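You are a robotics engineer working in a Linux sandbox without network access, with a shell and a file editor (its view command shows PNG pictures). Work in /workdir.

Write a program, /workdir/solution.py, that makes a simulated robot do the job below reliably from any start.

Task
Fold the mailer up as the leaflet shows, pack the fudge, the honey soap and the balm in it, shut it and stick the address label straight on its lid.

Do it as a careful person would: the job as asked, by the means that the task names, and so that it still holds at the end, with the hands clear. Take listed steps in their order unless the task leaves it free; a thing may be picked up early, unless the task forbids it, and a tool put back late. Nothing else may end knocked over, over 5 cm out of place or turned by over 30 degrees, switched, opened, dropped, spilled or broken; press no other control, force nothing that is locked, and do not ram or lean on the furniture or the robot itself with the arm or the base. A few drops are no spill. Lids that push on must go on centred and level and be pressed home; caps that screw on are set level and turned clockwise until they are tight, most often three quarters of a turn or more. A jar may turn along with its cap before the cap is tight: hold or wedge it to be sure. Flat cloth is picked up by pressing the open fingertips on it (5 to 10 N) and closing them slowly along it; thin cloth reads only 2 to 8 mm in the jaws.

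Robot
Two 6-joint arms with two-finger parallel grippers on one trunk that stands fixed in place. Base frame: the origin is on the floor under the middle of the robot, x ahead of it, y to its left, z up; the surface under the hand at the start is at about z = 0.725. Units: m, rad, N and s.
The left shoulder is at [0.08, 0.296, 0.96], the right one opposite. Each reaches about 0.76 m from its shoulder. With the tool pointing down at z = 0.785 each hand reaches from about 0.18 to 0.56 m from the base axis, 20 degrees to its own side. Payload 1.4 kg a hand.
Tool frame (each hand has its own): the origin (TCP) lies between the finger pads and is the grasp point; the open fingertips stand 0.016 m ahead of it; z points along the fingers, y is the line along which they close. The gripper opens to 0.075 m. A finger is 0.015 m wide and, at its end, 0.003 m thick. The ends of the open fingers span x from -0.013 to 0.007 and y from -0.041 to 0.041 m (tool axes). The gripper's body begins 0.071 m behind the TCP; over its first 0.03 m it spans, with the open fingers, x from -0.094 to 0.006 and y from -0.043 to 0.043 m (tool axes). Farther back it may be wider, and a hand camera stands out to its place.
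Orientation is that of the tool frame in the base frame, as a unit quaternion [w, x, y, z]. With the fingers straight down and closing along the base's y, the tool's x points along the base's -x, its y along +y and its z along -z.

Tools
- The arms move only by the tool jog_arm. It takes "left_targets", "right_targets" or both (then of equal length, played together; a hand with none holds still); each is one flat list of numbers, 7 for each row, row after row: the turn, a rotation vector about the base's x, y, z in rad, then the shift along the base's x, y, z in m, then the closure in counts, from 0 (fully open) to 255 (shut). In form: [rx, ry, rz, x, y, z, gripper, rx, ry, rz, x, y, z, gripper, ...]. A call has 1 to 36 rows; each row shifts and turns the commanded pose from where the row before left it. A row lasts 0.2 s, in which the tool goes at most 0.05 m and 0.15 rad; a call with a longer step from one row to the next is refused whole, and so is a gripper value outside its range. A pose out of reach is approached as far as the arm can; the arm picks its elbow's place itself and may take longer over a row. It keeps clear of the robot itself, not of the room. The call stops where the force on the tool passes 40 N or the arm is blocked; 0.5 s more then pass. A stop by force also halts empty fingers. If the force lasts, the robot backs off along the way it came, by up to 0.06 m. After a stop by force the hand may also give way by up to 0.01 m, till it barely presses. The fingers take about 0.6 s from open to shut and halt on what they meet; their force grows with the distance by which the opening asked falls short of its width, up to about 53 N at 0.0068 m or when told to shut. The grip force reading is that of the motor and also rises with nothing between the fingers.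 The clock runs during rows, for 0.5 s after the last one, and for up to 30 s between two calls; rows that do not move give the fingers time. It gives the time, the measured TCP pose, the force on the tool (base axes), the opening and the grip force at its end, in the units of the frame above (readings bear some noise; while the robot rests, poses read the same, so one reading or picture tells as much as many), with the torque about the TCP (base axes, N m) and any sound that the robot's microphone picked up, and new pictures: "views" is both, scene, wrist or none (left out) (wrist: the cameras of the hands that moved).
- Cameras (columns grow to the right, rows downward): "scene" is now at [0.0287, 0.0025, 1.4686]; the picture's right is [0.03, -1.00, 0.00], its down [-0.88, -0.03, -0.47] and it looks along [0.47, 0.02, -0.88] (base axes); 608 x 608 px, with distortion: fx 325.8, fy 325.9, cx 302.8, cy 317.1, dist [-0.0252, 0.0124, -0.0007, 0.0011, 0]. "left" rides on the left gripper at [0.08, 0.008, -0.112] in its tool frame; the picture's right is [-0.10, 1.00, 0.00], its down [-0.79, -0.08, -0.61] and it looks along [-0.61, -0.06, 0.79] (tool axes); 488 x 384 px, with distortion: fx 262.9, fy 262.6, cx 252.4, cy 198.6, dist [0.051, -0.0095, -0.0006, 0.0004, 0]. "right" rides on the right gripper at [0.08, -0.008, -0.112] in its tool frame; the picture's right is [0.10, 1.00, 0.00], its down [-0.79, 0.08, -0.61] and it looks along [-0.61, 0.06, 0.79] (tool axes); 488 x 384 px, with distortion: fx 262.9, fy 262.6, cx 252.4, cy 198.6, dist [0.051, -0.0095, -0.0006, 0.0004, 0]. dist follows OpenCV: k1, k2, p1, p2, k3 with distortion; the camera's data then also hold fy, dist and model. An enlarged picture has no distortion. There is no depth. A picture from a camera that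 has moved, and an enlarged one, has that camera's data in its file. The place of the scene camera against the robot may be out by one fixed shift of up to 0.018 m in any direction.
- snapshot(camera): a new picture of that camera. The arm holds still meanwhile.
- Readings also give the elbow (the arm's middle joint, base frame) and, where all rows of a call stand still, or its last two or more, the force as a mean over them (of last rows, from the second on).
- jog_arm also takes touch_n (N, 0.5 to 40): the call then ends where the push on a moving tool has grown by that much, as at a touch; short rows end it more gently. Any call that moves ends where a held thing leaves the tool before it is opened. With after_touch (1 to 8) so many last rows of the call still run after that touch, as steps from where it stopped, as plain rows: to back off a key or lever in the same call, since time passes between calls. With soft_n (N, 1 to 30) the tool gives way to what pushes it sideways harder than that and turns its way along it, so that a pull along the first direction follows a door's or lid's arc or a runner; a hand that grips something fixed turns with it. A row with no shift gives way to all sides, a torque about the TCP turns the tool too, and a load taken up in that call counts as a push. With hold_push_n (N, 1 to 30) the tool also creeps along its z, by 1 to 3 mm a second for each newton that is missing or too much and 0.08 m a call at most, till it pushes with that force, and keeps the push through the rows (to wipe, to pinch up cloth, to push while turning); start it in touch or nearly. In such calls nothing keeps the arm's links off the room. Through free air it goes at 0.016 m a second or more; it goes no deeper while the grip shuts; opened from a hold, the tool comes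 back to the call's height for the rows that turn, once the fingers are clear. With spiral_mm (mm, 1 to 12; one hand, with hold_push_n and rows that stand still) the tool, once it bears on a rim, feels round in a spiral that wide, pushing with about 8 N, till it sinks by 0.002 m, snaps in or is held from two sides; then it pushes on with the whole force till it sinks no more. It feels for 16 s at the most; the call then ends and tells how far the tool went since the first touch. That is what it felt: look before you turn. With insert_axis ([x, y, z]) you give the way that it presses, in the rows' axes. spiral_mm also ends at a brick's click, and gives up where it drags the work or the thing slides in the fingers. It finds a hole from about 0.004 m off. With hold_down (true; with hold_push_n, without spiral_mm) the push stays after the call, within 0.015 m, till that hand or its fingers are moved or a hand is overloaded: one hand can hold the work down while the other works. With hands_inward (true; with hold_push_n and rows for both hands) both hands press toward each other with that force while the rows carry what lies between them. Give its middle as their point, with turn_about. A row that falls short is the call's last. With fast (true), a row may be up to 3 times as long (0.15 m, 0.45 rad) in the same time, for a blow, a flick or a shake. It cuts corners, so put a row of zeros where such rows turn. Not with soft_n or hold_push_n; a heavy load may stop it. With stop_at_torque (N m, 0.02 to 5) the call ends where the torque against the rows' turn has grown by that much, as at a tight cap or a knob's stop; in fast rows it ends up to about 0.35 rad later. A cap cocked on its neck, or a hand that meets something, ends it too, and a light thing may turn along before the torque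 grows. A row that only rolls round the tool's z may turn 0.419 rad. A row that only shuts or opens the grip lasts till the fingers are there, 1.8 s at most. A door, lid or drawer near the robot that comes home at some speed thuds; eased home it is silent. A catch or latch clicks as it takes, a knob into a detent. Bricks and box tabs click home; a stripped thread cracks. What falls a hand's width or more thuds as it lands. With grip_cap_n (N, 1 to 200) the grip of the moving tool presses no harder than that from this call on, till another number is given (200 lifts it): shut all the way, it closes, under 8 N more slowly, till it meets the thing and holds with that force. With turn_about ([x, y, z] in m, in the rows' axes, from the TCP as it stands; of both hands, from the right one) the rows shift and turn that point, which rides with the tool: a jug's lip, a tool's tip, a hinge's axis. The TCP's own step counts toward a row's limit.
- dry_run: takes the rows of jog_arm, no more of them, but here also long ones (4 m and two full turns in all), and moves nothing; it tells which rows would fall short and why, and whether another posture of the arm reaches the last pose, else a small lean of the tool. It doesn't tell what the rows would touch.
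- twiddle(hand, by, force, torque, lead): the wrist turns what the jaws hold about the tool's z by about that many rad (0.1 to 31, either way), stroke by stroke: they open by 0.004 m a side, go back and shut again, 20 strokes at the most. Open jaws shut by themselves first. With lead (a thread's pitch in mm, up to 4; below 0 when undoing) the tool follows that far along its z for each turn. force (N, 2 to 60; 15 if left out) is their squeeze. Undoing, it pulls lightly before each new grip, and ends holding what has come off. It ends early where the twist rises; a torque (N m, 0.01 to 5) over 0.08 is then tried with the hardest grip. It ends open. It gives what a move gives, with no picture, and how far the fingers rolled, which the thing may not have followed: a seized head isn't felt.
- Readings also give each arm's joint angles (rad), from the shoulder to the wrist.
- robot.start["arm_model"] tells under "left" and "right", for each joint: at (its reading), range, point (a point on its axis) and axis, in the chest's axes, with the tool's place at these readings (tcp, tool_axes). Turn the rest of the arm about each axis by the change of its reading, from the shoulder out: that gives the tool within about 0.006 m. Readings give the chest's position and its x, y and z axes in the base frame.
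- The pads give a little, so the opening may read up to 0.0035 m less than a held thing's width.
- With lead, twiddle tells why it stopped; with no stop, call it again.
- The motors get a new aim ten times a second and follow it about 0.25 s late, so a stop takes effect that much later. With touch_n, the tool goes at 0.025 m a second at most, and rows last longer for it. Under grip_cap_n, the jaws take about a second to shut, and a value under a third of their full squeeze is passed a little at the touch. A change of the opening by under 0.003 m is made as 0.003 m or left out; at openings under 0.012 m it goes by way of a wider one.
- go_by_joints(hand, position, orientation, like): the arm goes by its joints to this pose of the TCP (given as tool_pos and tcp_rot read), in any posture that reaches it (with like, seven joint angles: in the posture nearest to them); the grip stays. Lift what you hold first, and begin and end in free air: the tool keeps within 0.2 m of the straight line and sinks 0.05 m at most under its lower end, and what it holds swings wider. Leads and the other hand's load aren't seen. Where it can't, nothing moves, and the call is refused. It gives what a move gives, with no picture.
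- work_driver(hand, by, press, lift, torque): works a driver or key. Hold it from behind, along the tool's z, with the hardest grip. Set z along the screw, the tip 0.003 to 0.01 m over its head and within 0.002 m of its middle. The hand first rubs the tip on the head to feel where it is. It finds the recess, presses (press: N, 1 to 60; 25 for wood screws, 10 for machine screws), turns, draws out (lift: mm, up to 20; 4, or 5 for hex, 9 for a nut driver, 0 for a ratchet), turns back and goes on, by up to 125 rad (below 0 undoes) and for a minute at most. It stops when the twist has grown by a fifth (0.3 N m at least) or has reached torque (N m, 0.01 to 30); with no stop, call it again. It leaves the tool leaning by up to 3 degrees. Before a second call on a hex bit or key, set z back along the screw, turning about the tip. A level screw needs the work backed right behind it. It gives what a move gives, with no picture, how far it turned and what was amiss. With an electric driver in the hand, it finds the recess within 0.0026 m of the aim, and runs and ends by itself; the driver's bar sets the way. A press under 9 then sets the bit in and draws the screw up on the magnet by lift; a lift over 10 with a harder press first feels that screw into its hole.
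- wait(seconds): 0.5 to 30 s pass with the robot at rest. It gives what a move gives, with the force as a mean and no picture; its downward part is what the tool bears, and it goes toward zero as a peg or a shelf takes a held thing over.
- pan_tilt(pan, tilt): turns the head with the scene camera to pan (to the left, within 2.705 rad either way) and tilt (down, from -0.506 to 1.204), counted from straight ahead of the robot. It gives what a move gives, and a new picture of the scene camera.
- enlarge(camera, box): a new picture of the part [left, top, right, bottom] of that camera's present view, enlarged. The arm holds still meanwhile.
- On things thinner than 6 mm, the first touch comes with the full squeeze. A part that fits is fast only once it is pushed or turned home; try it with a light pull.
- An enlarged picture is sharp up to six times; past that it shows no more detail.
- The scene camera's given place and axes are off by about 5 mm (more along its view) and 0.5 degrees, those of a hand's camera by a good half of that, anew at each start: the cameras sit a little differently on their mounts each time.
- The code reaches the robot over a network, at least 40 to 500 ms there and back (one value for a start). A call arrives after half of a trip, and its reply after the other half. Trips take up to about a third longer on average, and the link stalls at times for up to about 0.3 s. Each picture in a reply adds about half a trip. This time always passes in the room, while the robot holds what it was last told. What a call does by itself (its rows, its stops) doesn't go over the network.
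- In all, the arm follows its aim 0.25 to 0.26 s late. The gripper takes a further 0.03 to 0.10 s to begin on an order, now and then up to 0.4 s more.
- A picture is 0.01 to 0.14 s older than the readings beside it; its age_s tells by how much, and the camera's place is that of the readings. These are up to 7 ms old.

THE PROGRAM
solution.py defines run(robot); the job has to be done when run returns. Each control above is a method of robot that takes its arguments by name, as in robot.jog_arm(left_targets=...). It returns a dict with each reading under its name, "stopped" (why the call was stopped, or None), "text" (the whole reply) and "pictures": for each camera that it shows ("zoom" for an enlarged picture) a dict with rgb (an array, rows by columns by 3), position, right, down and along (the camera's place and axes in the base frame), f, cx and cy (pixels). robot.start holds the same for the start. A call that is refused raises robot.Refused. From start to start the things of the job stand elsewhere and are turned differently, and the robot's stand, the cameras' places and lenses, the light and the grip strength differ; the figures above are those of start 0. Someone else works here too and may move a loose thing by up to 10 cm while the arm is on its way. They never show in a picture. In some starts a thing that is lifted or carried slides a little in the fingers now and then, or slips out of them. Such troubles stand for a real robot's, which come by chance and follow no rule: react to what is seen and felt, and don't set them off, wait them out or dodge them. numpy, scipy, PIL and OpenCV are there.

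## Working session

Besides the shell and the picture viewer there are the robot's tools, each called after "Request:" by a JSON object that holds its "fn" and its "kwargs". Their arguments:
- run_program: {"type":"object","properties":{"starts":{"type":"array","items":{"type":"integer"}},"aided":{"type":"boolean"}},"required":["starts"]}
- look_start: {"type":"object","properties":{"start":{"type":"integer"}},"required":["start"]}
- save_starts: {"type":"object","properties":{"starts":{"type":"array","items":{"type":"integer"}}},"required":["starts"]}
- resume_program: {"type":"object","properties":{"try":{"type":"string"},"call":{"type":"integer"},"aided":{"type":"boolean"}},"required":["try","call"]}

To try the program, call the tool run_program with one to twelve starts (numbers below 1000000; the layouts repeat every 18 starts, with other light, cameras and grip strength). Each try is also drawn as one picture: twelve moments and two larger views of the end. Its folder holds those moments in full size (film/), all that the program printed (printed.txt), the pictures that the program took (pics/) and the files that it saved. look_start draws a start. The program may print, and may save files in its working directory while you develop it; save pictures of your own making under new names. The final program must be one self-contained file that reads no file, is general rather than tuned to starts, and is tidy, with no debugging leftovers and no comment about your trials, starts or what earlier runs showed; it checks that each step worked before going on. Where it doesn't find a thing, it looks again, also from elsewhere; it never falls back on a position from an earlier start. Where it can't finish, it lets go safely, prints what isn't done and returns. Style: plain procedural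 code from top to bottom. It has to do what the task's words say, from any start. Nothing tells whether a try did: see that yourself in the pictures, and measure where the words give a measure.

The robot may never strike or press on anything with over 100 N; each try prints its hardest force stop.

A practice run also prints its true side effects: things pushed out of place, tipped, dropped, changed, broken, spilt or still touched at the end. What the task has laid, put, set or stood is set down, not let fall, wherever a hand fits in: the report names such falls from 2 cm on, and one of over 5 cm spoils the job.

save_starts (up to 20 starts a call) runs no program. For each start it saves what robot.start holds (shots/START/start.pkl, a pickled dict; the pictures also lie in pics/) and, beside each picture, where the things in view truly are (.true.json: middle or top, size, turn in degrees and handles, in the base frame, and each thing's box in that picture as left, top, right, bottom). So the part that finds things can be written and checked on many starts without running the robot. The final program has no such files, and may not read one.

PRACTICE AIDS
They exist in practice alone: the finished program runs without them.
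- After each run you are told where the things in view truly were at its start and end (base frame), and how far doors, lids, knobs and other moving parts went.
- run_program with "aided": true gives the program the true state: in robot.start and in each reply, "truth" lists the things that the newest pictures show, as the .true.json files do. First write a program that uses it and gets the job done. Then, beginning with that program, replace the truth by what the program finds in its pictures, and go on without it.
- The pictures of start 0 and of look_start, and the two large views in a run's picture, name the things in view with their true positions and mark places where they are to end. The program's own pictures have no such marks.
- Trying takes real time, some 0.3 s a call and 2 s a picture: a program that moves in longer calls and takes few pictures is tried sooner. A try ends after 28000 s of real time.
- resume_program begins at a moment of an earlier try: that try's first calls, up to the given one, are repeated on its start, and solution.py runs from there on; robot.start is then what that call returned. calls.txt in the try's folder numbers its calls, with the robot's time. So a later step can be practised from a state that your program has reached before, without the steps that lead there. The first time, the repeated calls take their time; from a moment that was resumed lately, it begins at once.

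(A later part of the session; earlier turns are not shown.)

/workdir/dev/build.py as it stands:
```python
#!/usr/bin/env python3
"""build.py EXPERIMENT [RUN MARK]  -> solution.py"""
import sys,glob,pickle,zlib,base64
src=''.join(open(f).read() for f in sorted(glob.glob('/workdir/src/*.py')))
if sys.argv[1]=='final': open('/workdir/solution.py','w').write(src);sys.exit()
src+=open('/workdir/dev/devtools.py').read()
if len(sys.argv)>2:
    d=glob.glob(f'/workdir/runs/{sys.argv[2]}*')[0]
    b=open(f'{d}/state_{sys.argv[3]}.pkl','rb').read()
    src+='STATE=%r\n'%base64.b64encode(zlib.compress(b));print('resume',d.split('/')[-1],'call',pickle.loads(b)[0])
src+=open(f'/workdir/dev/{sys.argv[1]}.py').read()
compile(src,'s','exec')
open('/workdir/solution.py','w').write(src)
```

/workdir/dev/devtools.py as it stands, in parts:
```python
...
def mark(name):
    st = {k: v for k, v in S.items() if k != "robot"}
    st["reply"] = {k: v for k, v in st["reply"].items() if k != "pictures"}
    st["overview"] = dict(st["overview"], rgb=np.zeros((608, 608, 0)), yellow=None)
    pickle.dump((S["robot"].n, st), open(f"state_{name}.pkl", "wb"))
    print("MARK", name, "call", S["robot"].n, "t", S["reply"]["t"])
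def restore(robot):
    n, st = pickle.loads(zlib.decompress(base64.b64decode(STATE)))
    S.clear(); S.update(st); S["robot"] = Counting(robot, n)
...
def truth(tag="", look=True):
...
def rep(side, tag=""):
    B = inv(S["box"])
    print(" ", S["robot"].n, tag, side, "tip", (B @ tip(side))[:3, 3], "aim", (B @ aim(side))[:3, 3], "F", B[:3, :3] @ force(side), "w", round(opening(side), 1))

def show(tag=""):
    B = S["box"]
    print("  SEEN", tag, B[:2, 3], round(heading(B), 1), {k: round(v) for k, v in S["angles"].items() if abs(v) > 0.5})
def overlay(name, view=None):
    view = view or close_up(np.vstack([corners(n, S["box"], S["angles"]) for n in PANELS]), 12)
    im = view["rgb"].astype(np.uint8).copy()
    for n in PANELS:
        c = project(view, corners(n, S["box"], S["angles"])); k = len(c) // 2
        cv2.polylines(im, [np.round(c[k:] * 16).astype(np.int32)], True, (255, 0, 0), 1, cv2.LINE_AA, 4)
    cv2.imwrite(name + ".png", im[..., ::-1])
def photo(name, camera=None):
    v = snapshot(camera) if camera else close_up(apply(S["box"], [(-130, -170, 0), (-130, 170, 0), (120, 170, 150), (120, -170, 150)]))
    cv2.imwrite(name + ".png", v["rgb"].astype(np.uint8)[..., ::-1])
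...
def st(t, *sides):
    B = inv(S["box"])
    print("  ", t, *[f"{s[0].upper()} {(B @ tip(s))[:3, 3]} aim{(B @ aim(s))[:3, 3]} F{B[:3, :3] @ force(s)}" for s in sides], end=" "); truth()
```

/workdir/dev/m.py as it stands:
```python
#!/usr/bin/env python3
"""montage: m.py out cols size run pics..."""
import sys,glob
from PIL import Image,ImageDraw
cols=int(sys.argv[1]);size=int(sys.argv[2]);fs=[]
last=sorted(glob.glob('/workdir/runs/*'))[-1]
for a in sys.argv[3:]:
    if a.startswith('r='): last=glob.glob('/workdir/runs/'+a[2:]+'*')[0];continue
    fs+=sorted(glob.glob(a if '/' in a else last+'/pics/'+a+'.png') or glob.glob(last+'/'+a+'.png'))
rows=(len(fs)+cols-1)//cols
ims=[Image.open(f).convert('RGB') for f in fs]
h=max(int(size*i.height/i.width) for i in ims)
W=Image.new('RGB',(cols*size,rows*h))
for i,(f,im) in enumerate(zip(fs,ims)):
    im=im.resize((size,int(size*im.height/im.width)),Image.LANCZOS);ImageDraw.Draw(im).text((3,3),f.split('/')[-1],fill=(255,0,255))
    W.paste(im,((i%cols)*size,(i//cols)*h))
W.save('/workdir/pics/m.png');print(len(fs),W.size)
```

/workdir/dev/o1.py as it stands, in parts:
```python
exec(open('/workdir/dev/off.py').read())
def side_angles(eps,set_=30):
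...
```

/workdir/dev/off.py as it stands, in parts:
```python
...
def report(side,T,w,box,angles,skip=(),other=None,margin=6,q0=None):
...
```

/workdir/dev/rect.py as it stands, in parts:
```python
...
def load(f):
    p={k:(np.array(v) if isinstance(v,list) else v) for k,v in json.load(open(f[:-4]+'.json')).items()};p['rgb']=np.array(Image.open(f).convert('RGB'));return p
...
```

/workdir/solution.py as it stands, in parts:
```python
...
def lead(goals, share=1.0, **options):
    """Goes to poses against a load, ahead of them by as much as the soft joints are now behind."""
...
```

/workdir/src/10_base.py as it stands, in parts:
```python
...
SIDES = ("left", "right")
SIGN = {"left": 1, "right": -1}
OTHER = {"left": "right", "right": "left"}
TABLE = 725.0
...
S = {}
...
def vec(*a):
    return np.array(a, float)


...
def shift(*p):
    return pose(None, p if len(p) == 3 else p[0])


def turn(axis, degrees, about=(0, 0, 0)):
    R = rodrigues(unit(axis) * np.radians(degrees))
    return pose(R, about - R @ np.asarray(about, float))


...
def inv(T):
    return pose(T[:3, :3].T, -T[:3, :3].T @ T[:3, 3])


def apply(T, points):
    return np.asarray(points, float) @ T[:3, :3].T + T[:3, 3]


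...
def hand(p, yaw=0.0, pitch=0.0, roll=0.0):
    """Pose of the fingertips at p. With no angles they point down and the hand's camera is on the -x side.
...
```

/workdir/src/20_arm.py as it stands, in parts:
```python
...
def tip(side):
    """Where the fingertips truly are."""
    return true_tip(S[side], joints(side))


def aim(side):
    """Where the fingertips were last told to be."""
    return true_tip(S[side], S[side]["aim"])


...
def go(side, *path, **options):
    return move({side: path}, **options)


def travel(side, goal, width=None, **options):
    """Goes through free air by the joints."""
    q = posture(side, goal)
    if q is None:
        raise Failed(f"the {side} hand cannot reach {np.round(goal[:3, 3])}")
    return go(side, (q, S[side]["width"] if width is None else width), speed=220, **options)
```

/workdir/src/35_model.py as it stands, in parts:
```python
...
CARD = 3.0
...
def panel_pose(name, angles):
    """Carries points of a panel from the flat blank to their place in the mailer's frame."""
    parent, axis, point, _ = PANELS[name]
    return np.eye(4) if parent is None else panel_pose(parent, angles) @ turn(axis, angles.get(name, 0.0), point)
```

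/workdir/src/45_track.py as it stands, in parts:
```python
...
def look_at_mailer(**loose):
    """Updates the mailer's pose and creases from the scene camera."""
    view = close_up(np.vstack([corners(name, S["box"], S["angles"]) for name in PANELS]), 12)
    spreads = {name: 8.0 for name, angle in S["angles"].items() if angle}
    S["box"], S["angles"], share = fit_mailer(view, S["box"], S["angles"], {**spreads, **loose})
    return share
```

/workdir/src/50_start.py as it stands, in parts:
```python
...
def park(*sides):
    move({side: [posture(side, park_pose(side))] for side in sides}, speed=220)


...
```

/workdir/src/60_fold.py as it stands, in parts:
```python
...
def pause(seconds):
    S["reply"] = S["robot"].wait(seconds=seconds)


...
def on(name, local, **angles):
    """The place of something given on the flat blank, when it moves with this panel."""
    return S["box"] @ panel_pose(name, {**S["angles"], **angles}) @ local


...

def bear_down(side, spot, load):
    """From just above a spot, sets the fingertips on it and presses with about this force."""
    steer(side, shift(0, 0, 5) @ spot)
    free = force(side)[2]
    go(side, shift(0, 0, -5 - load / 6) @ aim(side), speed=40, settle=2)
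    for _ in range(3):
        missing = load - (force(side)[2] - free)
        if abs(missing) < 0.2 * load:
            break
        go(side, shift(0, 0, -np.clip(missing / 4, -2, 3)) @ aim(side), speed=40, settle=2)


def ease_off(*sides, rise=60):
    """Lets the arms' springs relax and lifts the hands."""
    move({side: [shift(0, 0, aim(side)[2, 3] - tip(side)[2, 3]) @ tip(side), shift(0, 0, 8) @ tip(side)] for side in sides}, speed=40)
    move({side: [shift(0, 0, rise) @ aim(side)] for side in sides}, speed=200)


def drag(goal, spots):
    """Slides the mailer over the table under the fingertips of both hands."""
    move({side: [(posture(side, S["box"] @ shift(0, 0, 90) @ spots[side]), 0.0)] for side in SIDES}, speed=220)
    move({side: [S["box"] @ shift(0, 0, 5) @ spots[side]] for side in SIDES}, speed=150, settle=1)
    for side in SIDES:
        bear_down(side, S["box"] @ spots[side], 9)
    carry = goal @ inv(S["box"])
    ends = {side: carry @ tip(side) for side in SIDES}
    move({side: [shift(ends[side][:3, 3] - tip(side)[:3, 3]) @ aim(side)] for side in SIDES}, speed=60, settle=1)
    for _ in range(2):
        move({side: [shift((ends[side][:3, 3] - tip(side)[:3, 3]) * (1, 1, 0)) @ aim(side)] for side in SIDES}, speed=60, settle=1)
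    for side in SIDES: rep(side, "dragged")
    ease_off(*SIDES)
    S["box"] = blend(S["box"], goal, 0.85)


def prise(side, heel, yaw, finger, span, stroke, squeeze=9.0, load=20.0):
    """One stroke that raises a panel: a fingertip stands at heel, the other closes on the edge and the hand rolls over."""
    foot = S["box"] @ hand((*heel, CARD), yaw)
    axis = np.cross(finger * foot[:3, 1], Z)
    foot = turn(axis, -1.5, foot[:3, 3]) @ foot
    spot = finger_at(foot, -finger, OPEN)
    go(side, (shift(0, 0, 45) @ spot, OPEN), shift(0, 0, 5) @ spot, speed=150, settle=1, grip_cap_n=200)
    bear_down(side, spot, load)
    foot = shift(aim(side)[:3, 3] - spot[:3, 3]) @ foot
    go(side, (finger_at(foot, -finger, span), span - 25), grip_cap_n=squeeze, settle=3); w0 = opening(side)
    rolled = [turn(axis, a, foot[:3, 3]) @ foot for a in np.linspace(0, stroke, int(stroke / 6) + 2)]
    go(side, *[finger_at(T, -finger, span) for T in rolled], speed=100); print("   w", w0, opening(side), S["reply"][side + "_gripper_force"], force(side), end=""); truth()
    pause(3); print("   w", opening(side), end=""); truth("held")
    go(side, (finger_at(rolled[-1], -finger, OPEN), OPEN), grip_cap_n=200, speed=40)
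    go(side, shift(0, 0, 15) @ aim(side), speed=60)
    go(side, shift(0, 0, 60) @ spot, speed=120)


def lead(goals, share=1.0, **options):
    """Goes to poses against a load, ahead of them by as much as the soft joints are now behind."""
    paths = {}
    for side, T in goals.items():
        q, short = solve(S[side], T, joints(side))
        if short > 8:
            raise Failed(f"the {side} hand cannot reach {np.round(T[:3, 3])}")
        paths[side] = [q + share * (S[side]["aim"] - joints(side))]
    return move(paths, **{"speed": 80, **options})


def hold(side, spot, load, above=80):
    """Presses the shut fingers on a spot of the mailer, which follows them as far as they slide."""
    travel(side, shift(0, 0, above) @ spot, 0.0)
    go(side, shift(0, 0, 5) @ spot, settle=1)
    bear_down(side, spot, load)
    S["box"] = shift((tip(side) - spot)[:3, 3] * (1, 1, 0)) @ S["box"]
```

View /workdir/pics/m.png

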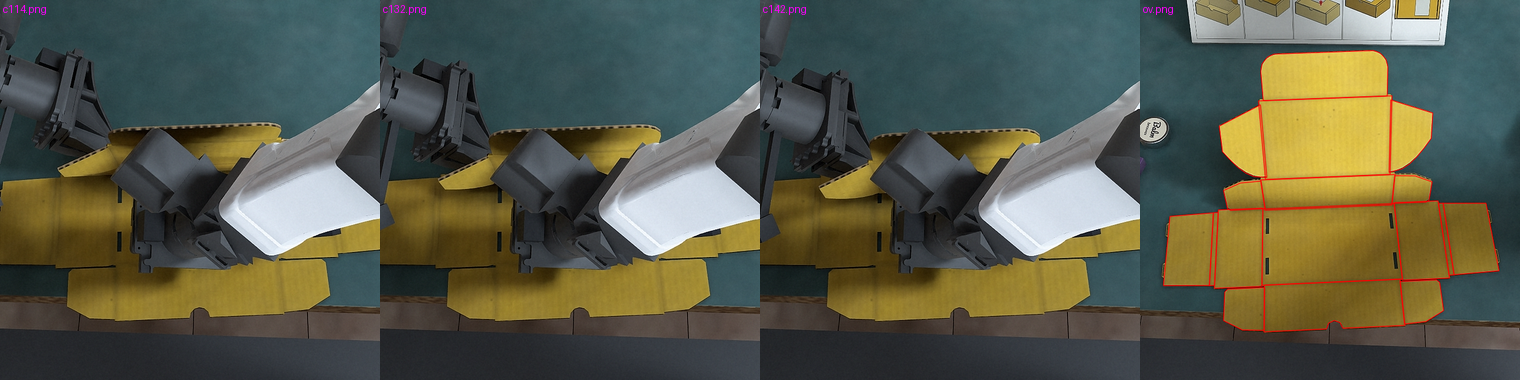

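```bash
cd /workdir
sed -n '/^STATE/,$p' runs/016_start0/solution.py | tail -n +2 | cut -c1-220; cut -c1-200 runs/016_start0/printed.txt | tail -22
```

```text
def run(robot):
    restore(robot)
    B = S["box"] = S["box"] @ shift(-1, -2, 0)
    s = "right"; w = 30.; R = -35
    def P(u, z, v=-45):
        return B @ hand((u, v, z), 90, 0, R) @ shift(0, -w / 2, 0)
    def at(th):
        t = np.radians(th); e = vec(-np.cos(t), np.sin(t)); n = vec(-np.sin(t), -np.cos(t))
        d = vec(np.sin(np.radians(-R)), -np.cos(np.radians(R)))
        p = vec(-56.5, 1.5) + 1.5 * n + (62 * e + 15 * d if th < 90 + R else 47 * e)
        return P(p[0], max(p[1], 5))
    go(s, shift(0, 0, 40) @ aim(s), (P(-135, 60), w), P(-130, 6), speed=120, grip_cap_n=200)
    H = lambda z: B @ hand((0, 55, z), -45)
    go("left", H(120), H(10), speed=200); go("left", H(-6), speed=40, settle=1); rep("left")
    truth("start")
    last = 14
    for th, hold in ((45, 0), (45, 0), (45, 20), (70, 0), (95, 0), (95, 0), (95, 20), (120, 0), (135, 0)):
        go(s, *[at(a) for a in np.arange(last, th + 1, 5)], at(th), speed=60, settle=1); rep(s); truth(f"held {th}")
        if hold: S["reply"] = S["robot"].wait(seconds=hold); rep(s); truth("waited")
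        last = max(10, th - 55)
        go(s, *[at(a) for a in np.arange(th, last - 1, -5)], speed=60, settle=1); truth("   free")
    S["robot"].wait(seconds=30); truth("later")
    mark("front")
  65  right tip [-73.5 -47.   44.7] aim [-61.7 -45.   53.8] F [-5.  -0.4 -3.1] w 30.4
T 66 held 70 box[408, -33, 726],-88,0 F=49
T 68    free box[408, -33, 726],-88,0 F=23
  69  right tip [-54.  -46.4  50.3] aim [-41.6 -45.   57.1] F [-7.1 -1.6  1.5] w 30.4
T 70 held 95 box[408, -33, 726],-88,0 F=69
T 72    free box[408, -33, 726],-88,0 F=37
  73  right tip [-50.3 -46.9  51.8] aim [-41.6 -45.   57.1] F [-6.2 -2.5  1.8] w 30.2
T 74 held 95 box[408, -33, 726],-88,0 F=74
T 76    free box[408, -33, 726],-88,0 F=38
  77  right tip [-49.7 -47.2  52.3] aim [-41.6 -45.   57.1] F [-5.6 -1.3  2.7] w 30.2
T 78 held 95 box[408, -33, 726],-88,0 F=76
  79  right tip [-49.4 -46.8  52.1] aim [-41.6 -45.   57.1] F [-5.3 -0.6  2.1] w 30.2
T 80 waited box[409, -33, 726],-88,0 F=76
T 82    free box[409, -33, 726],-88,0 F=43
  83  right tip [-28.7 -46.9  48.5] aim [-22.  -45.   51.6] F [-4.6 -1.2  3.4] w 30.2
T 84 held 120 box[409, -33, 726],-88,0 F=104
T 86    free box[409, -33, 726],-88,0 F=57
  87  right tip [-17.4 -47.9  43.1] aim [-12.  -45.   44.4] F [-5.2 -1.6  3.5] w 30.0
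T 88 held 135 box[409, -33, 726],-88,0 F=123
T 90    free box[409, -33, 726],-88,0 F=71
T 92 later box[409, -33, 726],-88,0 F=71
MARK front call 92 t 212.1
```

```bash
cd /workdir; cat dev/layouts.py; python3 - <<'EOF'
import json,glob
for n in range(18):
    t={x['name']:x for x in json.load(open(glob.glob(f'shots/{n}/pics/*scene*.true.json')[0]))['things']}
    f=lambda k:('%4d %4d %4d'%(1e3*t[k]['centre'][0],1e3*t[k]['centre'][1],t[k]['yaw'])) if k in t else '      -       '
    print('%2d'%n,*[k[:3]+f(k)+' |' for k in('mailer','fudge','honey soap','balm','label feeder')])
EOF
```

```text
import sys,pickle,json,glob
src=''.join(open(f).read() for f in sorted(glob.glob('/workdir/src/*.py')));exec(src)
ims=[]
for n in range(18):
    st=pickle.load(open(f'/workdir/shots/{n}/start.pkl','rb'))
    S['scene']=np.eye(4)
    v=view_of(st['pictures']['scene'],'scene')
    xs=np.arange(850,50,-3.0);ys=np.arange(600,-600,-3.0)
    im=from_above(v,v['rgb'],shift(0,0,TABLE),xs,ys).astype(np.uint8).copy()
    for x in range(100,850,100): im[int((850-x)/3),::4]=(255,0,0) if x!=400 else (255,255,255)
    for y in range(-500,600,100): im[::4,int((600-y)/3)]=(255,0,0) if y else (255,255,255)
    cv2.putText(im,str(n),(4,18),0,0.6,(255,0,255),2)
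    ims.append(im)
    th={t['name']:t for t in json.load(open(f'/workdir/shots/{n}/pics/000_scene.true.json'))['things']}
    print(n,*[f"{k[:6]}({th[k]['centre'][0]*1e3:.0f},{th[k]['centre'][1]*1e3:.0f},{th[k]['yaw']:.0f})" for k in ('mailer','label feeder','fudge','honey soap','balm') if k in th])
ims+= [ims[0]*0]*2
cv2.imwrite('/workdir/pics/m.png',np.vstack([np.hstack(ims[i:i+4]) for i in range(0,20,4)])[...,::-1])
 0 mai 406  -31  -90 | fud 550  192  158 | hon 380  367  -55 | bal 502  295  175 | lab 498 -358 -123 |
 1 mai 337   -8 -115 | fud 491  413  173 | hon 326  395   41 | bal 422  311  -79 | lab      -        |
 2 mai 371  -30  -70 | fud 318  319  156 | hon 419  416   41 | bal 516  304  -77 | lab      -        |
 3 mai 273 -121  -97 | fud 429  136  -81 | hon 207  241  128 | bal 360  410  176 | lab      -        |
 4 mai 419   44  -95 | fud 510  509  154 | hon 605  284   11 | bal 405  397  101 | lab      -        |
 5 mai 306  -28 -120 | fud 445  267   16 | hon 288  272  141 | bal 500  152   79 | lab      -        |
 6 mai 248   53 -102 | fud 497  289  -84 | hon 257  349  101 | bal 320  455   98 | lab      -        |
 7 mai 317  -15  -88 | fud 572  225 -130 | hon 409  222    0 | bal 288  313 -154 | lab      -        |
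 8 mai 393   75 -116 | fud 512  471 -160 | hon 350  381 -101 | bal 550  348   62 | lab      -        |
 9 mai 238  126 -107 | fud 485  291 -143 | hon 392  468  -57 | bal 295  441  144 | lab      -        |
10 mai 356   37  -87 | fud 516  345   92 | hon 426  271  115 | bal 246  252  143 | lab      -        |
11 mai 336  -63  -81 | fud 367  269  179 | hon 537  207  -98 | bal 405  376  -27 | lab      -        |
12 mai 326   -1  -81 | fud 499  432   77 | hon 437  315   29 | bal 325  306 -103 | lab      -        |
13 mai 360  -66  -65 | fud 376  374  -60 | hon 568  225   23 | bal 228  334   83 | lab      -        |
14 mai 449 -126  -76 | fud 533  338 -161 | hon 599  113 -142 | bal 445  208   59 | lab      -        |
15 mai 299   44 -106 | fud 525  278  -86 | hon 402  307  -36 | bal 206  425   22 | lab      -        |
16 mai 351   -7 -115 | fud 506  278   34 | hon 253  307   83 | bal 331  482   98 | lab      -        |
17 mai 371   65 -106 | fud 630  260   62 | hon 499  432   93 | bal 287  353   31 | lab      -        |
```

```bash
cd /workdir; python3 dev/layouts.py; ls -t pics | head -2
```

```text
0 mailer(406,-31,-90) label (498,-358,-123) fudge(550,192,158) honey (380,367,-55) balm(502,295,175)
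1 mailer(337,-8,-115) fudge(491,413,173) honey (326,395,41) balm(422,311,-79)
2 mailer(371,-30,-70) fudge(318,319,156) honey (419,416,41) balm(516,304,-77)
3 mailer(273,-121,-97) fudge(429,136,-81) honey (207,241,128) balm(360,410,176)
4 mailer(419,44,-95) fudge(510,509,154) honey (605,284,11) balm(405,397,101)
5 mailer(306,-28,-120) fudge(445,267,16) honey (288,272,141) balm(500,152,79)
6 mailer(248,53,-102) fudge(497,289,-84) honey (257,349,101) balm(320,455,98)
7 mailer(317,-15,-88) fudge(572,225,-130) honey (409,222,0) balm(288,313,-154)
8 mailer(393,75,-116) fudge(512,471,-160) honey (350,381,-101) balm(550,348,62)
9 mailer(238,126,-107) fudge(485,291,-143) honey (392,468,-57) balm(295,441,144)
10 mailer(356,37,-87) fudge(516,345,92) honey (426,271,115) balm(246,252,143)
11 mailer(336,-63,-81) fudge(367,269,179) honey (537,207,-98) balm(405,376,-27)
12 mailer(326,-1,-81) fudge(499,432,77) honey (437,315,29) balm(325,306,-103)
13 mailer(360,-66,-65) fudge(376,374,-60) honey (568,225,23) balm(228,334,83)
14 mailer(449,-126,-76) fudge(533,338,-161) honey (599,113,-142) balm(445,208,59)
15 mailer(299,44,-106) fudge(525,278,-86) honey (402,307,-36) balm(206,425,22)
16 mailer(351,-7,-115) fudge(506,278,34) honey (253,307,83) balm(331,482,98)
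17 mailer(371,65,-106) fudge(630,260,62) honey (499,432,93) balm(287,353,31)
m.png
rect.png
```

View /workdir/pics/m.png

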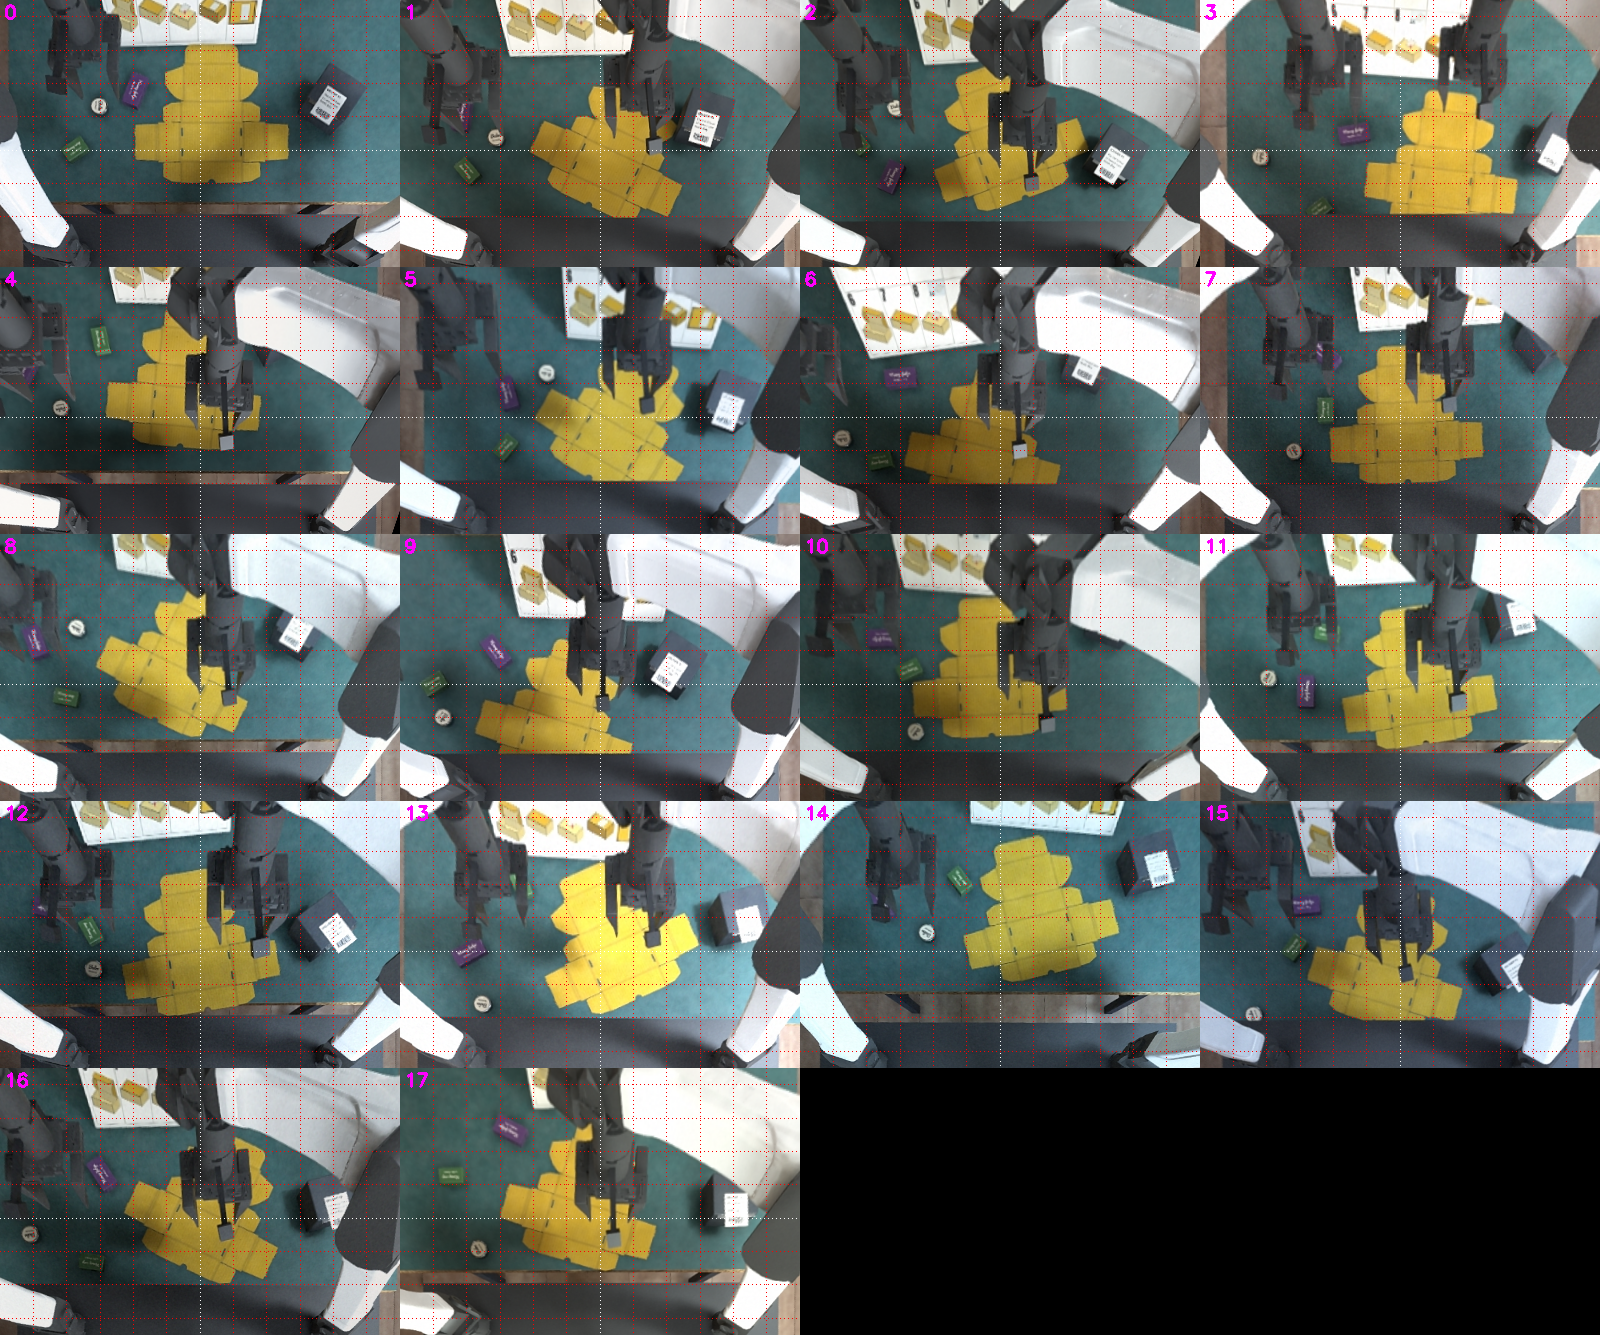

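```bash
cd /workdir; cat > dev/o2.py <<'EOF'
exec(open('/workdir/dev/off.py').read())
def from_side(side,p,az,el,spin=0):
    g=SIGN[side]; return hand(p,-g*az,0,-g*(90-el))@turn(Z,g*spin)
box=shift(385,55,TABLE)
A={'back':84,'lid':-25,'left wing':18}
print('drag',[report(s,box@hand((-5,SIGN[s]*125,3),-SIGN[s]*90,14),0,box,A,skip=[s+' outer'],other=(box@hand((-5,-SIGN[s]*125,3),SIGN[s]*90,14),0))[0] for s in SIDES])
H=(box@hand((22,45,3),-90,14,-5),0);print('holder',report('left',*H,box,A,skip=['floor'])[0])
print('lift',report('right',box@hand((-126,-40,0),90,5,-15),0,box,A,other=H))
for th,lean in [(20,22),(45,25),(70,30),(100,35),(125,42),(148,48)]:
    a={**A,'front':th};p=apply(panel_pose('front',a),(-56.5-47,-40,-4))
    print(' front',th,report('right',box@hand(p,90,10,-lean),0,box,a,skip=['front'],other=H)[0])
A['front']=85
for s in SIDES:
  g=SIGN[s];o=OTHER[s]
  H=(box@hand((0,-g*35,3),g*90,25,0),0);print(s,'holder',report(o,*H,box,A,skip=['floor'])[0])
  a=dict(A)
  for ear,u,plan in(('front',-82,[(-8,-25,40),(45,-20,40),(90,-15,40),(120,-10,40),(148,-10,40)]),('back',82,[(-8,10,35),(45,-10,35),(90,-25,35),(120,-35,35),(148,-40,35)])):
    nm=f'{s} {ear} ear';q=None
    for e,az,el in plan:
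        a[nm]=e;p=apply(panel_pose(nm,a),(u,g*(89.85+42),-7))
        m,q=report(s,box@from_side(s,p,az,el),0,box,a,other=H,q0=q);print('  ',nm,e,p.round(),m)
    a[nm]=86
EOF
python3 dev/o2.py
```

```text
drag ['j6:49, other 93 plate/plate', 'j4:62, other 93 plate/plate']
holder j4:52, plate-back 5, plate-lid -4
lift ('j3:64, fB-table -1, other 66 wrist/wrist', array([ 1.2,  0.7,  1.9,  0.3,  1.8, -0.4]))
 front 20 j3:58, other 70 wrist/wrist
 front 45 j3:58, other 62 plate/wrist
 front 70 j3:58, other 49 plate/wrist
 front 100 j3:58, other 35 plate/wrist
 front 125 j5:55, other 33 plate/wrist
 front 148 j5:50, other 33 plate/plate
left holder j4:68
   left front ear -8 [-73. 130.  26.] j3:25, fA-left front ear -1, fB-left front ear -1, other 138 fA/plate
   left front ear 45 [-35. 126.  29.] j3:38, other 126 fA/plate
   left front ear 90 [-17.  98.  31.] j5:40, other 104 plate/plate
   left front ear 120 [-18.  76.  30.] j5:40, plate-left wing -4, other 83 plate/plate
   left front ear 148 [-29.  59.  29.] j5:41, fA-left front ear 0, fB-left front ear 1, other 65 plate/plate
   left back ear -8 [ 73. 130.  25.] j4:23, fA-left back ear -1, fB-left back ear -0, other 138 fA/plate
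   left back ear 45 [ 36. 126.  29.] j5:33, fA-left back ear 1, other 127 fA/plate
   left back ear 90 [17. 98. 31.] j5:39, other 105 fA/fA
   left back ear 120 [19. 76. 31.] j3:34, other 85 plate/fB
   left back ear 148 [30. 59. 30.] j3:33, fB-left front ear 0, other 65 plate/fA
right holder j6:58
   right front ear -8 [ -73. -130.   26.] j3:23, fA-right front ear -1, fB-right front ear -1, other 138 fB/plate
   right front ear 45 [ -35. -126.   29.] j3:35, other 126 fB/plate
   right front ear 90 [-17. -98.  31.] j3:45, other 104 plate/plate
   right front ear 120 [-18. -76.  30.] j5:48, other 83 plate/plate
   right front ear 148 [-29. -59.  29.] j3:49, fA-right front ear 1, fB-right front ear 0, other 65 plate/plate
   right back ear -8 [  73. -130.   25.] j5:33, fA-right back ear -0, fB-right back ear -1, other 138 fB/plate
   right back ear 45 [  36. -126.   29.] j5:38, fB-right back ear 1, other 127 fB/plate
   right back ear 90 [ 17. -98.  31.] j3:44, other 105 fB/fB
   right back ear 120 [ 19. -76.  31.] j4:38, other 85 plate/fA
   right back ear 148 [ 30. -59.  30.] j4:36, fA-right front ear 0, other 65 plate/fB
```

```bash
cd /workdir; python3 - <<'EOF'
s=open('src/60_fold.py').read()
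s=s[:s.index('def prise(')]+s[s.index('def lead('):]
s=s.replace('''    for side in SIDES: rep(side, "dragged")\n''','')
a=s.index('def on(');b=s.index('def bear_down')
s=s[:a]+'''def on(name, angle, point):
    """Where a point given on the flat blank lies in the mailer's frame, when its panel is folded by this angle."""
    return apply(panel_pose(name, {**S["angles"], name: angle}), point)


def from_side(side, p, behind, above, spin=0.0):
    """The hand reaching in to p from its own side, its wrist swung by these angles towards the lid and upwards."""
    sign = SIGN[side]
    return S["box"] @ hand(p, -sign * behind, 0, -sign * (90 - above)) @ turn(Z, sign * spin)


'''+s[b:]
s+='''

def lift_edge(side, edge, yaw, pitch, sign, length, angle):
    """Raises a flat panel by pushing on its edge and lifting, till its crease keeps a bend. Tells whether the edge stayed on.

    The fingers lean outwards and push to the hand's left (sign +1) or right (-1).
    """
    inward = sign * vec(-np.sin(np.radians(yaw)), np.cos(np.radians(yaw)), 0)

    def at(depth, height):
        return S["box"] @ hand(vec(*edge, height) + depth * inward, yaw, pitch, sign * 15)

    go(side, at(-8, 5), settle=1)
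    bear_down(side, at(-8, 0), 3)
    base = (inv(S["box"]) @ aim(side))[2, 3]
    go(side, *[at(depth, base + rise) for depth, rise in ((8, 1.5), (22, 4), (22, 6), (22, 8), (22, 11), (22, 16))], speed=30)
    arc = np.radians(np.arange(18, angle + 1, 6))
    go(side, *[at(22 + length * (1 - np.cos(a)), base + 6 + length * np.sin(a)) for a in arc], speed=30, settle=1)
    held = np.linalg.norm((aim(side) - tip(side))[:2, 3]) > 10
    if held:
        pause(2.5)
    go(side, at(-14, base + length * np.sin(arc[-1])), speed=60)
    return held
'''
open('src/60_fold.py','w').write(s)
EOF
cat > dev/x6.py <<'EOF'
def front_wall():
    s, o = "right", "left"
    travel(s, S["box"] @ hand((-130, -40, 90), 90, 5, -15), 0.0)
    hold(o, S["box"] @ hand((15, 45, CARD), -90, 14, 0), 22)
    print("held", lift_edge(s, (-118.7, -40), 90, 5, -1, 62, 36)); st("lifted", s, o); mark("flift")
    B = S["box"]
    def at(th):
        lean = np.interp(th, (20, 70, 150), (22, 30, 48))
        face = np.radians(lean - 8)
        p = on("front", th, (-118.7, -40, 0)) + 15 * vec(np.sin(face), 0, -np.cos(face)) - 4.5 * X if th < 70 else on("front", th, (-103.5, -40, -3))
        return B @ hand((p[0], p[1], max(p[2], 5)), 90, 10, -lean)
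    go(s, B @ shift(-15, 0, 0) @ inv(B) @ at(18), speed=60, settle=1); st("down", s)
    for th in (25, 40, 55, 72, 88, 102, 115, 127, 137, 145, 147):
        lead({s: at(th)}); st(th, s)
    pause(6); st("held", s, o); photo("f")
    go(s, at(120), at(90), at(72), shift(-15, 0, 80) @ at(72), speed=80); st("free", s)
    ease_off(o); park(*SIDES)
    S["angles"].update(front=85)
    print(look_at_mailer()); show(); truth(); overlay("ov")
def run(robot):
    restore(robot)
    s, o = "left", "right"
    ease_off(o, rise=20)
    hold(o, S["box"] @ hand((-32, -5, CARD), 90, 17, -17), 22, 25)
    for th, r, az, el in [(50, 68, 12, 15), (70, 60, 12, 15), (88, 55, 10, 20), (102, 53, 10, 25), (114, 52, 10, 30), (126, 52, 8, 35), (137, 52, 6, 38), (146, 52, 4, 40), (154, 52, 4, 40), (156, 52, 4, 40)]:
        lead({s: from_side(s, on("back", th, (56.5 + r, 74, -5)), az, el)})
    pause(6); st("held", s, o); photo("b")
    go(s, *[from_side(s, on("back", th, (110, v, -5)), 10, el) for th, v, el in ((110, 74, 30), (75, 74, 17), (75, 170, 17))], speed=80); st("free", s, o)
    ease_off(o); go(s, shift(0, 0, 100) @ aim(s)); park(*SIDES)
    S["angles"].update(back=85, lid=-25)
    print(look_at_mailer(back=10, lid=20)); show(); mark("back")
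    drag(shift(405, 25, TABLE), {s: hand((-5, SIGN[s] * 125, CARD), -SIGN[s] * 90, 14) for s in SIDES}); park(*SIDES)
    print(look_at_mailer()); show(); mark("far")
    front_wall(); mark("front")
EOF
python3 dev/build.py x6 037 second
```

```text
resume 037_start0 call 139
```

Request:
{"fn": "resume_program", "kwargs": {"try": "037_start0", "call": 139, "aided": true}}

```text
start 0: the program ran to its end; ended at 336 s after 96 calls; force stops 0; side effects: hp fudge was dropped, not set down; fudge was let fall 15 cm into its place; picture: runs/039_start0/film.png
truly, at the start (base frame, m): mailer middle [0.406, -0.031, 0.726], turned -90.0 degrees; fudge middle [0.55, 0.192, 0.734], turned 158.0 degrees; mailer inside top [0.41, -0.031, 0.728], turned -90.0 degrees; honey soap middle [0.38, 0.367, 0.734], turned -55.0 degrees; balm middle [0.502, 0.295, 0.734], turned 175.0 degrees; address label middle [0.464, -0.336, 0.8], turned -123.0 degrees; mailer left inner wall middle [0.405, 0.164, 0.726], turned to 0.0 degrees (shut 90.0, open 0.0); mailer left wall top middle [0.405, 0.129, 0.726], turned to 0.0 degrees (shut 90.0, open 0.0); mailer left outer wall middle [0.406, 0.094, 0.726], turned to -0.0 degrees (shut 90.0, open 0.0); label feeder middle [0.498, -0.358, 0.762], turned -123.0 degrees; mailer left front ear middle [0.319, 0.084, 0.726], turned to -0.0 degrees (shut 90.0, open 0.0); mailer left back ear middle [0.492, 0.085, 0.726], turned to 0.0 degrees (shut 90.0, open 0.0); mailer left lid wing middle [0.58, 0.075, 0.726], turned to 0.0 degrees (shut 90.0, open 0.0); mailer front wall middle [0.318, -0.031, 0.726], turned to 0.0 degrees (shut 90.0, open 0.0); mailer right inner wall middle [0.406, -0.225, 0.726], turned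 to 0.0 degrees (shut 90.0, open 0.0); mailer back wall middle [0.494, -0.03, 0.726], turned to -0.0 degrees (shut 90.0, open 0.0)
truly, at the end (base frame, m): mailer middle [0.379, 0.026, 0.726], turned -88.0 degrees; fudge middle [0.441, 0.343, 0.734], turned -106.0 degrees; mailer inside top [0.383, 0.026, 0.728], turned -88.0 degrees; honey soap middle [0.379, 0.367, 0.734], turned -55.0 degrees; balm middle [0.501, 0.289, 0.734], turned 175.0 degrees; address label middle [0.464, -0.336, 0.8], turned -123.0 degrees; label feeder middle [0.498, -0.358, 0.762], turned -123.0 degrees; mailer left inner wall middle [0.372, 0.22, 0.727], turned to -0.0 degrees (shut 90.0, open 0.0); mailer left wall top middle [0.373, 0.186, 0.727], turned to 0.8 degrees (shut 90.0, open 0.0); mailer right inner wall middle [0.385, -0.168, 0.727], turned to -0.0 degrees (shut 90.0, open 0.0); mailer left lid wing middle [0.474, 0.133, 0.836], turned to 17.6 degrees (shut 90.0, open 0.0); mailer left front ear middle [0.288, 0.138, 0.727], turned to 0.1 degrees (shut 90.0, open 0.0); mailer left outer wall middle [0.375, 0.151, 0.727], turned to 0.0 degrees (shut 90.0, open 0.0); mailer left back ear middle [0.442, 0.143, 0.755], turned to -9.9 degrees (shut 90.0, open 0.0); mailer right wall top middle [0.384, -0.134, 0.727], turned to 0.4 degrees (shut 90.0, open 0.0)
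truly, parts that move: mailer left inner wall turns from 90 (shut) to 0 (open) degrees: 0 at the start, 0 to 0 on the way, -0 at the end; mailer left wall top turns from 90 (shut) to 0 (open) degrees: 0 at the start, 0 to 1 on the way, 0.8 at the end; mailer left outer wall turns from 90 (shut) to 0 (open) degrees: -0 at the start, -0 to 0.1 on the way, 0 at the end; mailer left front ear turns from 90 (shut) to 0 (open) degrees: -0 at the start, -0 to 0.1 on the way, 0.1 at the end; mailer left back ear turns from 90 (shut) to 0 (open) degrees: 0 at the start, -28.9 to 0.1 on the way, -9.9 at the end; mailer left lid wing turns from 90 (shut) to 0 (open) degrees: 0 at the start, 0 to 17.9 on the way, 17.6 at the end; mailer front wall turns from 90 (shut) to 0 (open) degrees: 0 at the start, 0 to 0.2 on the way, 0 at the end; mailer right inner wall turns from 90 (shut) to 0 (open) degrees: 0 at the start, 0 to 0 on the way, -0 at the end
9, 'back': 82, 'lid': -27}
MARK back call 167 t 252.5
0.8195876288659794
  SEEN  [399.2  24.8] 1.8 {'left wing': 19, 'back': 78, 'lid': -27}
MARK far call 184 t 277.8
held False
   lifted R [-132.5  -39.3   36.8] aim[-132.7  -40.    41.1] F[ 2.   2.8 -1.1] L [15.7 44.5  2.6] aim[13.6 38.4 -3.5] F[-2.9  2.  21. ] T 200  box[378, 26, 726],-88,0 B=78 Lbe=-10 Lw=18 Lt=1 L=-26
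MARK flift call 200 t 303.8
   down R [-130.6  -37.9    4.1] aim[-132.  -40.    5.] F[0.9 0.6 0.5] T 202  box[378, 26, 726],-88,0 B=78 Lbe=-10 Lw=18 Lt=1 L=-26
   25 R [-115.6  -41.1    9.5] aim[-115.7  -42.    12.8] F[ 0.9 -0.  -3.5] T 204  box[378, 26, 726],-88,0 B=78 Lbe=-10 Lw=18 Lt=1 L=-26
   40 R [-105.5  -38.9   25.8] aim[-105.4  -41.    29.4] F[-0.5  0.  -2.8] T 206  box[378, 26, 726],-88,0 B=78 Lbe=-10 Lw=18 Lt=1 L=-26
   55 R [-92.8 -42.5  37.2] aim[-92.9 -42.2  41.1] F[-0.1  1.2 -2.4] T 208  box[378, 26, 726],-88,0 B=78 Lbe=-10 Lw=18 Lt=1 L=-26
   72 R [-74.7 -38.3  47.2] aim[-75.6 -39.6  48.8] F[-0.2 -2.2  0.1] T 210  box[378, 26, 726],-88,0 B=78 Lbe=-10 Lw=18 Lt=1 L=-26
   88 R [-63.7 -39.7  48.2] aim[-63.6 -41.3  50.1] F[-0.5  0.8  1.4] T 212  box[378, 26, 726],-88,0 B=78 Lbe=-10 Lw=18 Lt=1 L=-26
   102 R [-51.1 -40.8  48.4] aim[-51.2 -41.7  50.5] F[-0.1  1.5  0.7] T 214  box[379, 26, 726],-88,0 B=78 Lbe=-10 Lw=18 Lt=1 L=-26
   115 R [-42.  -40.5  45.8] aim[-41.  -40.9  48.3] F[-1.2 -3.4  2.1] T 216  box[379, 26, 726],-88,0 B=78 Lbe=-10 Lw=18 Lt=1 L=-26
   127 R [-30.4 -37.8  43. ] aim[-30.9 -40.5  44.4] F[-1.3 -0.3  2.1] T 218  box[379, 26, 726],-88,0 B=78 Lbe=-10 Lw=18 Lt=1 L=-26 Rbe=-13
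   137 R [-26.  -41.9  36.1] aim[-25.8 -42.7  38.3] F[0.5 0.9 0.7] T 220  box[379, 26, 726],-88,0 B=78 Lbe=-10 Lt=1 L=-26 Rbe=-13
   145 R [-20.6 -40.4  32. ] aim[-20.5 -40.8  34.5] F[-0.9 -1.7  2.5] T 222  box[379, 26, 726],-88,0 B=78 Lbe=-10 Lt=1 L=-26 Rbe=-13
   147 R [-18.8 -38.5  32. ] aim[-19.5 -40.4  33.4] F[0.7 0.6 2.5] T 224  box[379, 26, 726],-88,0 B=78 Lbe=-10 Lt=1 L=-26 Rbe=-13
   held R [-18.8 -38.5  32. ] aim[-19.5 -40.4  33.4] F[ 0.2 -0.6  1. ] L [15.7 44.6  2.6] aim[13.6 38.4 -3.5] F[-2.2  2.3 20.4] T 226  box[379, 26, 726],-88,0 B=78 Lbe=-10 Lt=1 L=-26 Rbe=-13
   free R [-89.2 -37.5 120.6] aim[-90.3 -39.5 124.8] F[ 0.4 -0.4 -2.8] T 229  box[379, 26, 726],-88,0 B=78 Lbe=-10 Lw=18 Lt=1 L=-26 Rbe=-13
0.6958174904942965
  SEEN  [400.3  24.6] 1.7 {'left wing': 19, 'back': 79, 'lid': -28, 'front': 85}
T 234  box[379, 26, 726],-88,0 Lbe=-10 Lw=18 Lt=1
MARK front call 235 t 335.0
```

```bash
cd /workdir; head -14 $(ls -d runs/* | tail -1)/printed.txt | cut -c1-200; python3 dev/m.py 3 450 b f ov
```

```text
   held L [12.9 72.4 29.7] aim[-17.2  80.4  16.3] F[10.3  3.4 12. ] R [-31.9  -6.    2.6] aim[-32.8  -5.7   0.9] F[-6.3 -3.  15.7] T 159  box[331, 16, 726],-86,0 B=147 Lbe=-29 Lw=18 Lt=1 L=-50
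   free L [ 79.5 174.1  51. ] aim[ 76.6 170.   51.5] F[-3.8 -2.1  2. ] R [-31.9  -6.    2.6] aim[-32.8  -5.7   0.9] F[-6.1 -2.7 15.9] T 162  box[331, 16, 726],-86,0 B=82 Lbe=-10 Lw=18 Lt=1 Rbe=-13
0.8276450511945392
  SEEN  [352.8  14.8] 4.4 {'left wing': 19, 'back': 82, 'lid': -27}
MARK back call 167 t 252.5
0.8195876288659794
  SEEN  [399.2  24.8] 1.8 {'left wing': 19, 'back': 78, 'lid': -27}
MARK far call 184 t 277.8
held False
   lifted R [-132.5  -39.3   36.8] aim[-132.7  -40.    41.1] F[ 2.   2.8 -1.1] L [15.7 44.5  2.6] aim[13.6 38.4 -3.5] F[-2.9  2.  21. ] T 200  box[378, 26, 726],-88,0 B=78 Lbe=-10 Lw=18 Lt=1 L=-26
MARK flift call 200 t 303.8
   down R [-130.6  -37.9    4.1] aim[-132.  -40.    5.] F[0.9 0.6 0.5] T 202  box[378, 26, 726],-88,0 B=78 Lbe=-10 Lw=18 Lt=1 L=-26
   25 R [-115.6  -41.1    9.5] aim[-115.7  -42.    12.8] F[ 0.9 -0.  -3.5] T 204  box[378, 26, 726],-88,0 B=78 Lbe=-10 Lw=18 Lt=1 L=-26
   40 R [-105.5  -38.9   25.8] aim[-105.4  -41.    29.4] F[-0.5  0.  -2.8] T 206  box[378, 26, 726],-88,0 B=78 Lbe=-10 Lw=18 Lt=1 L=-26
3 (1350, 450)
```

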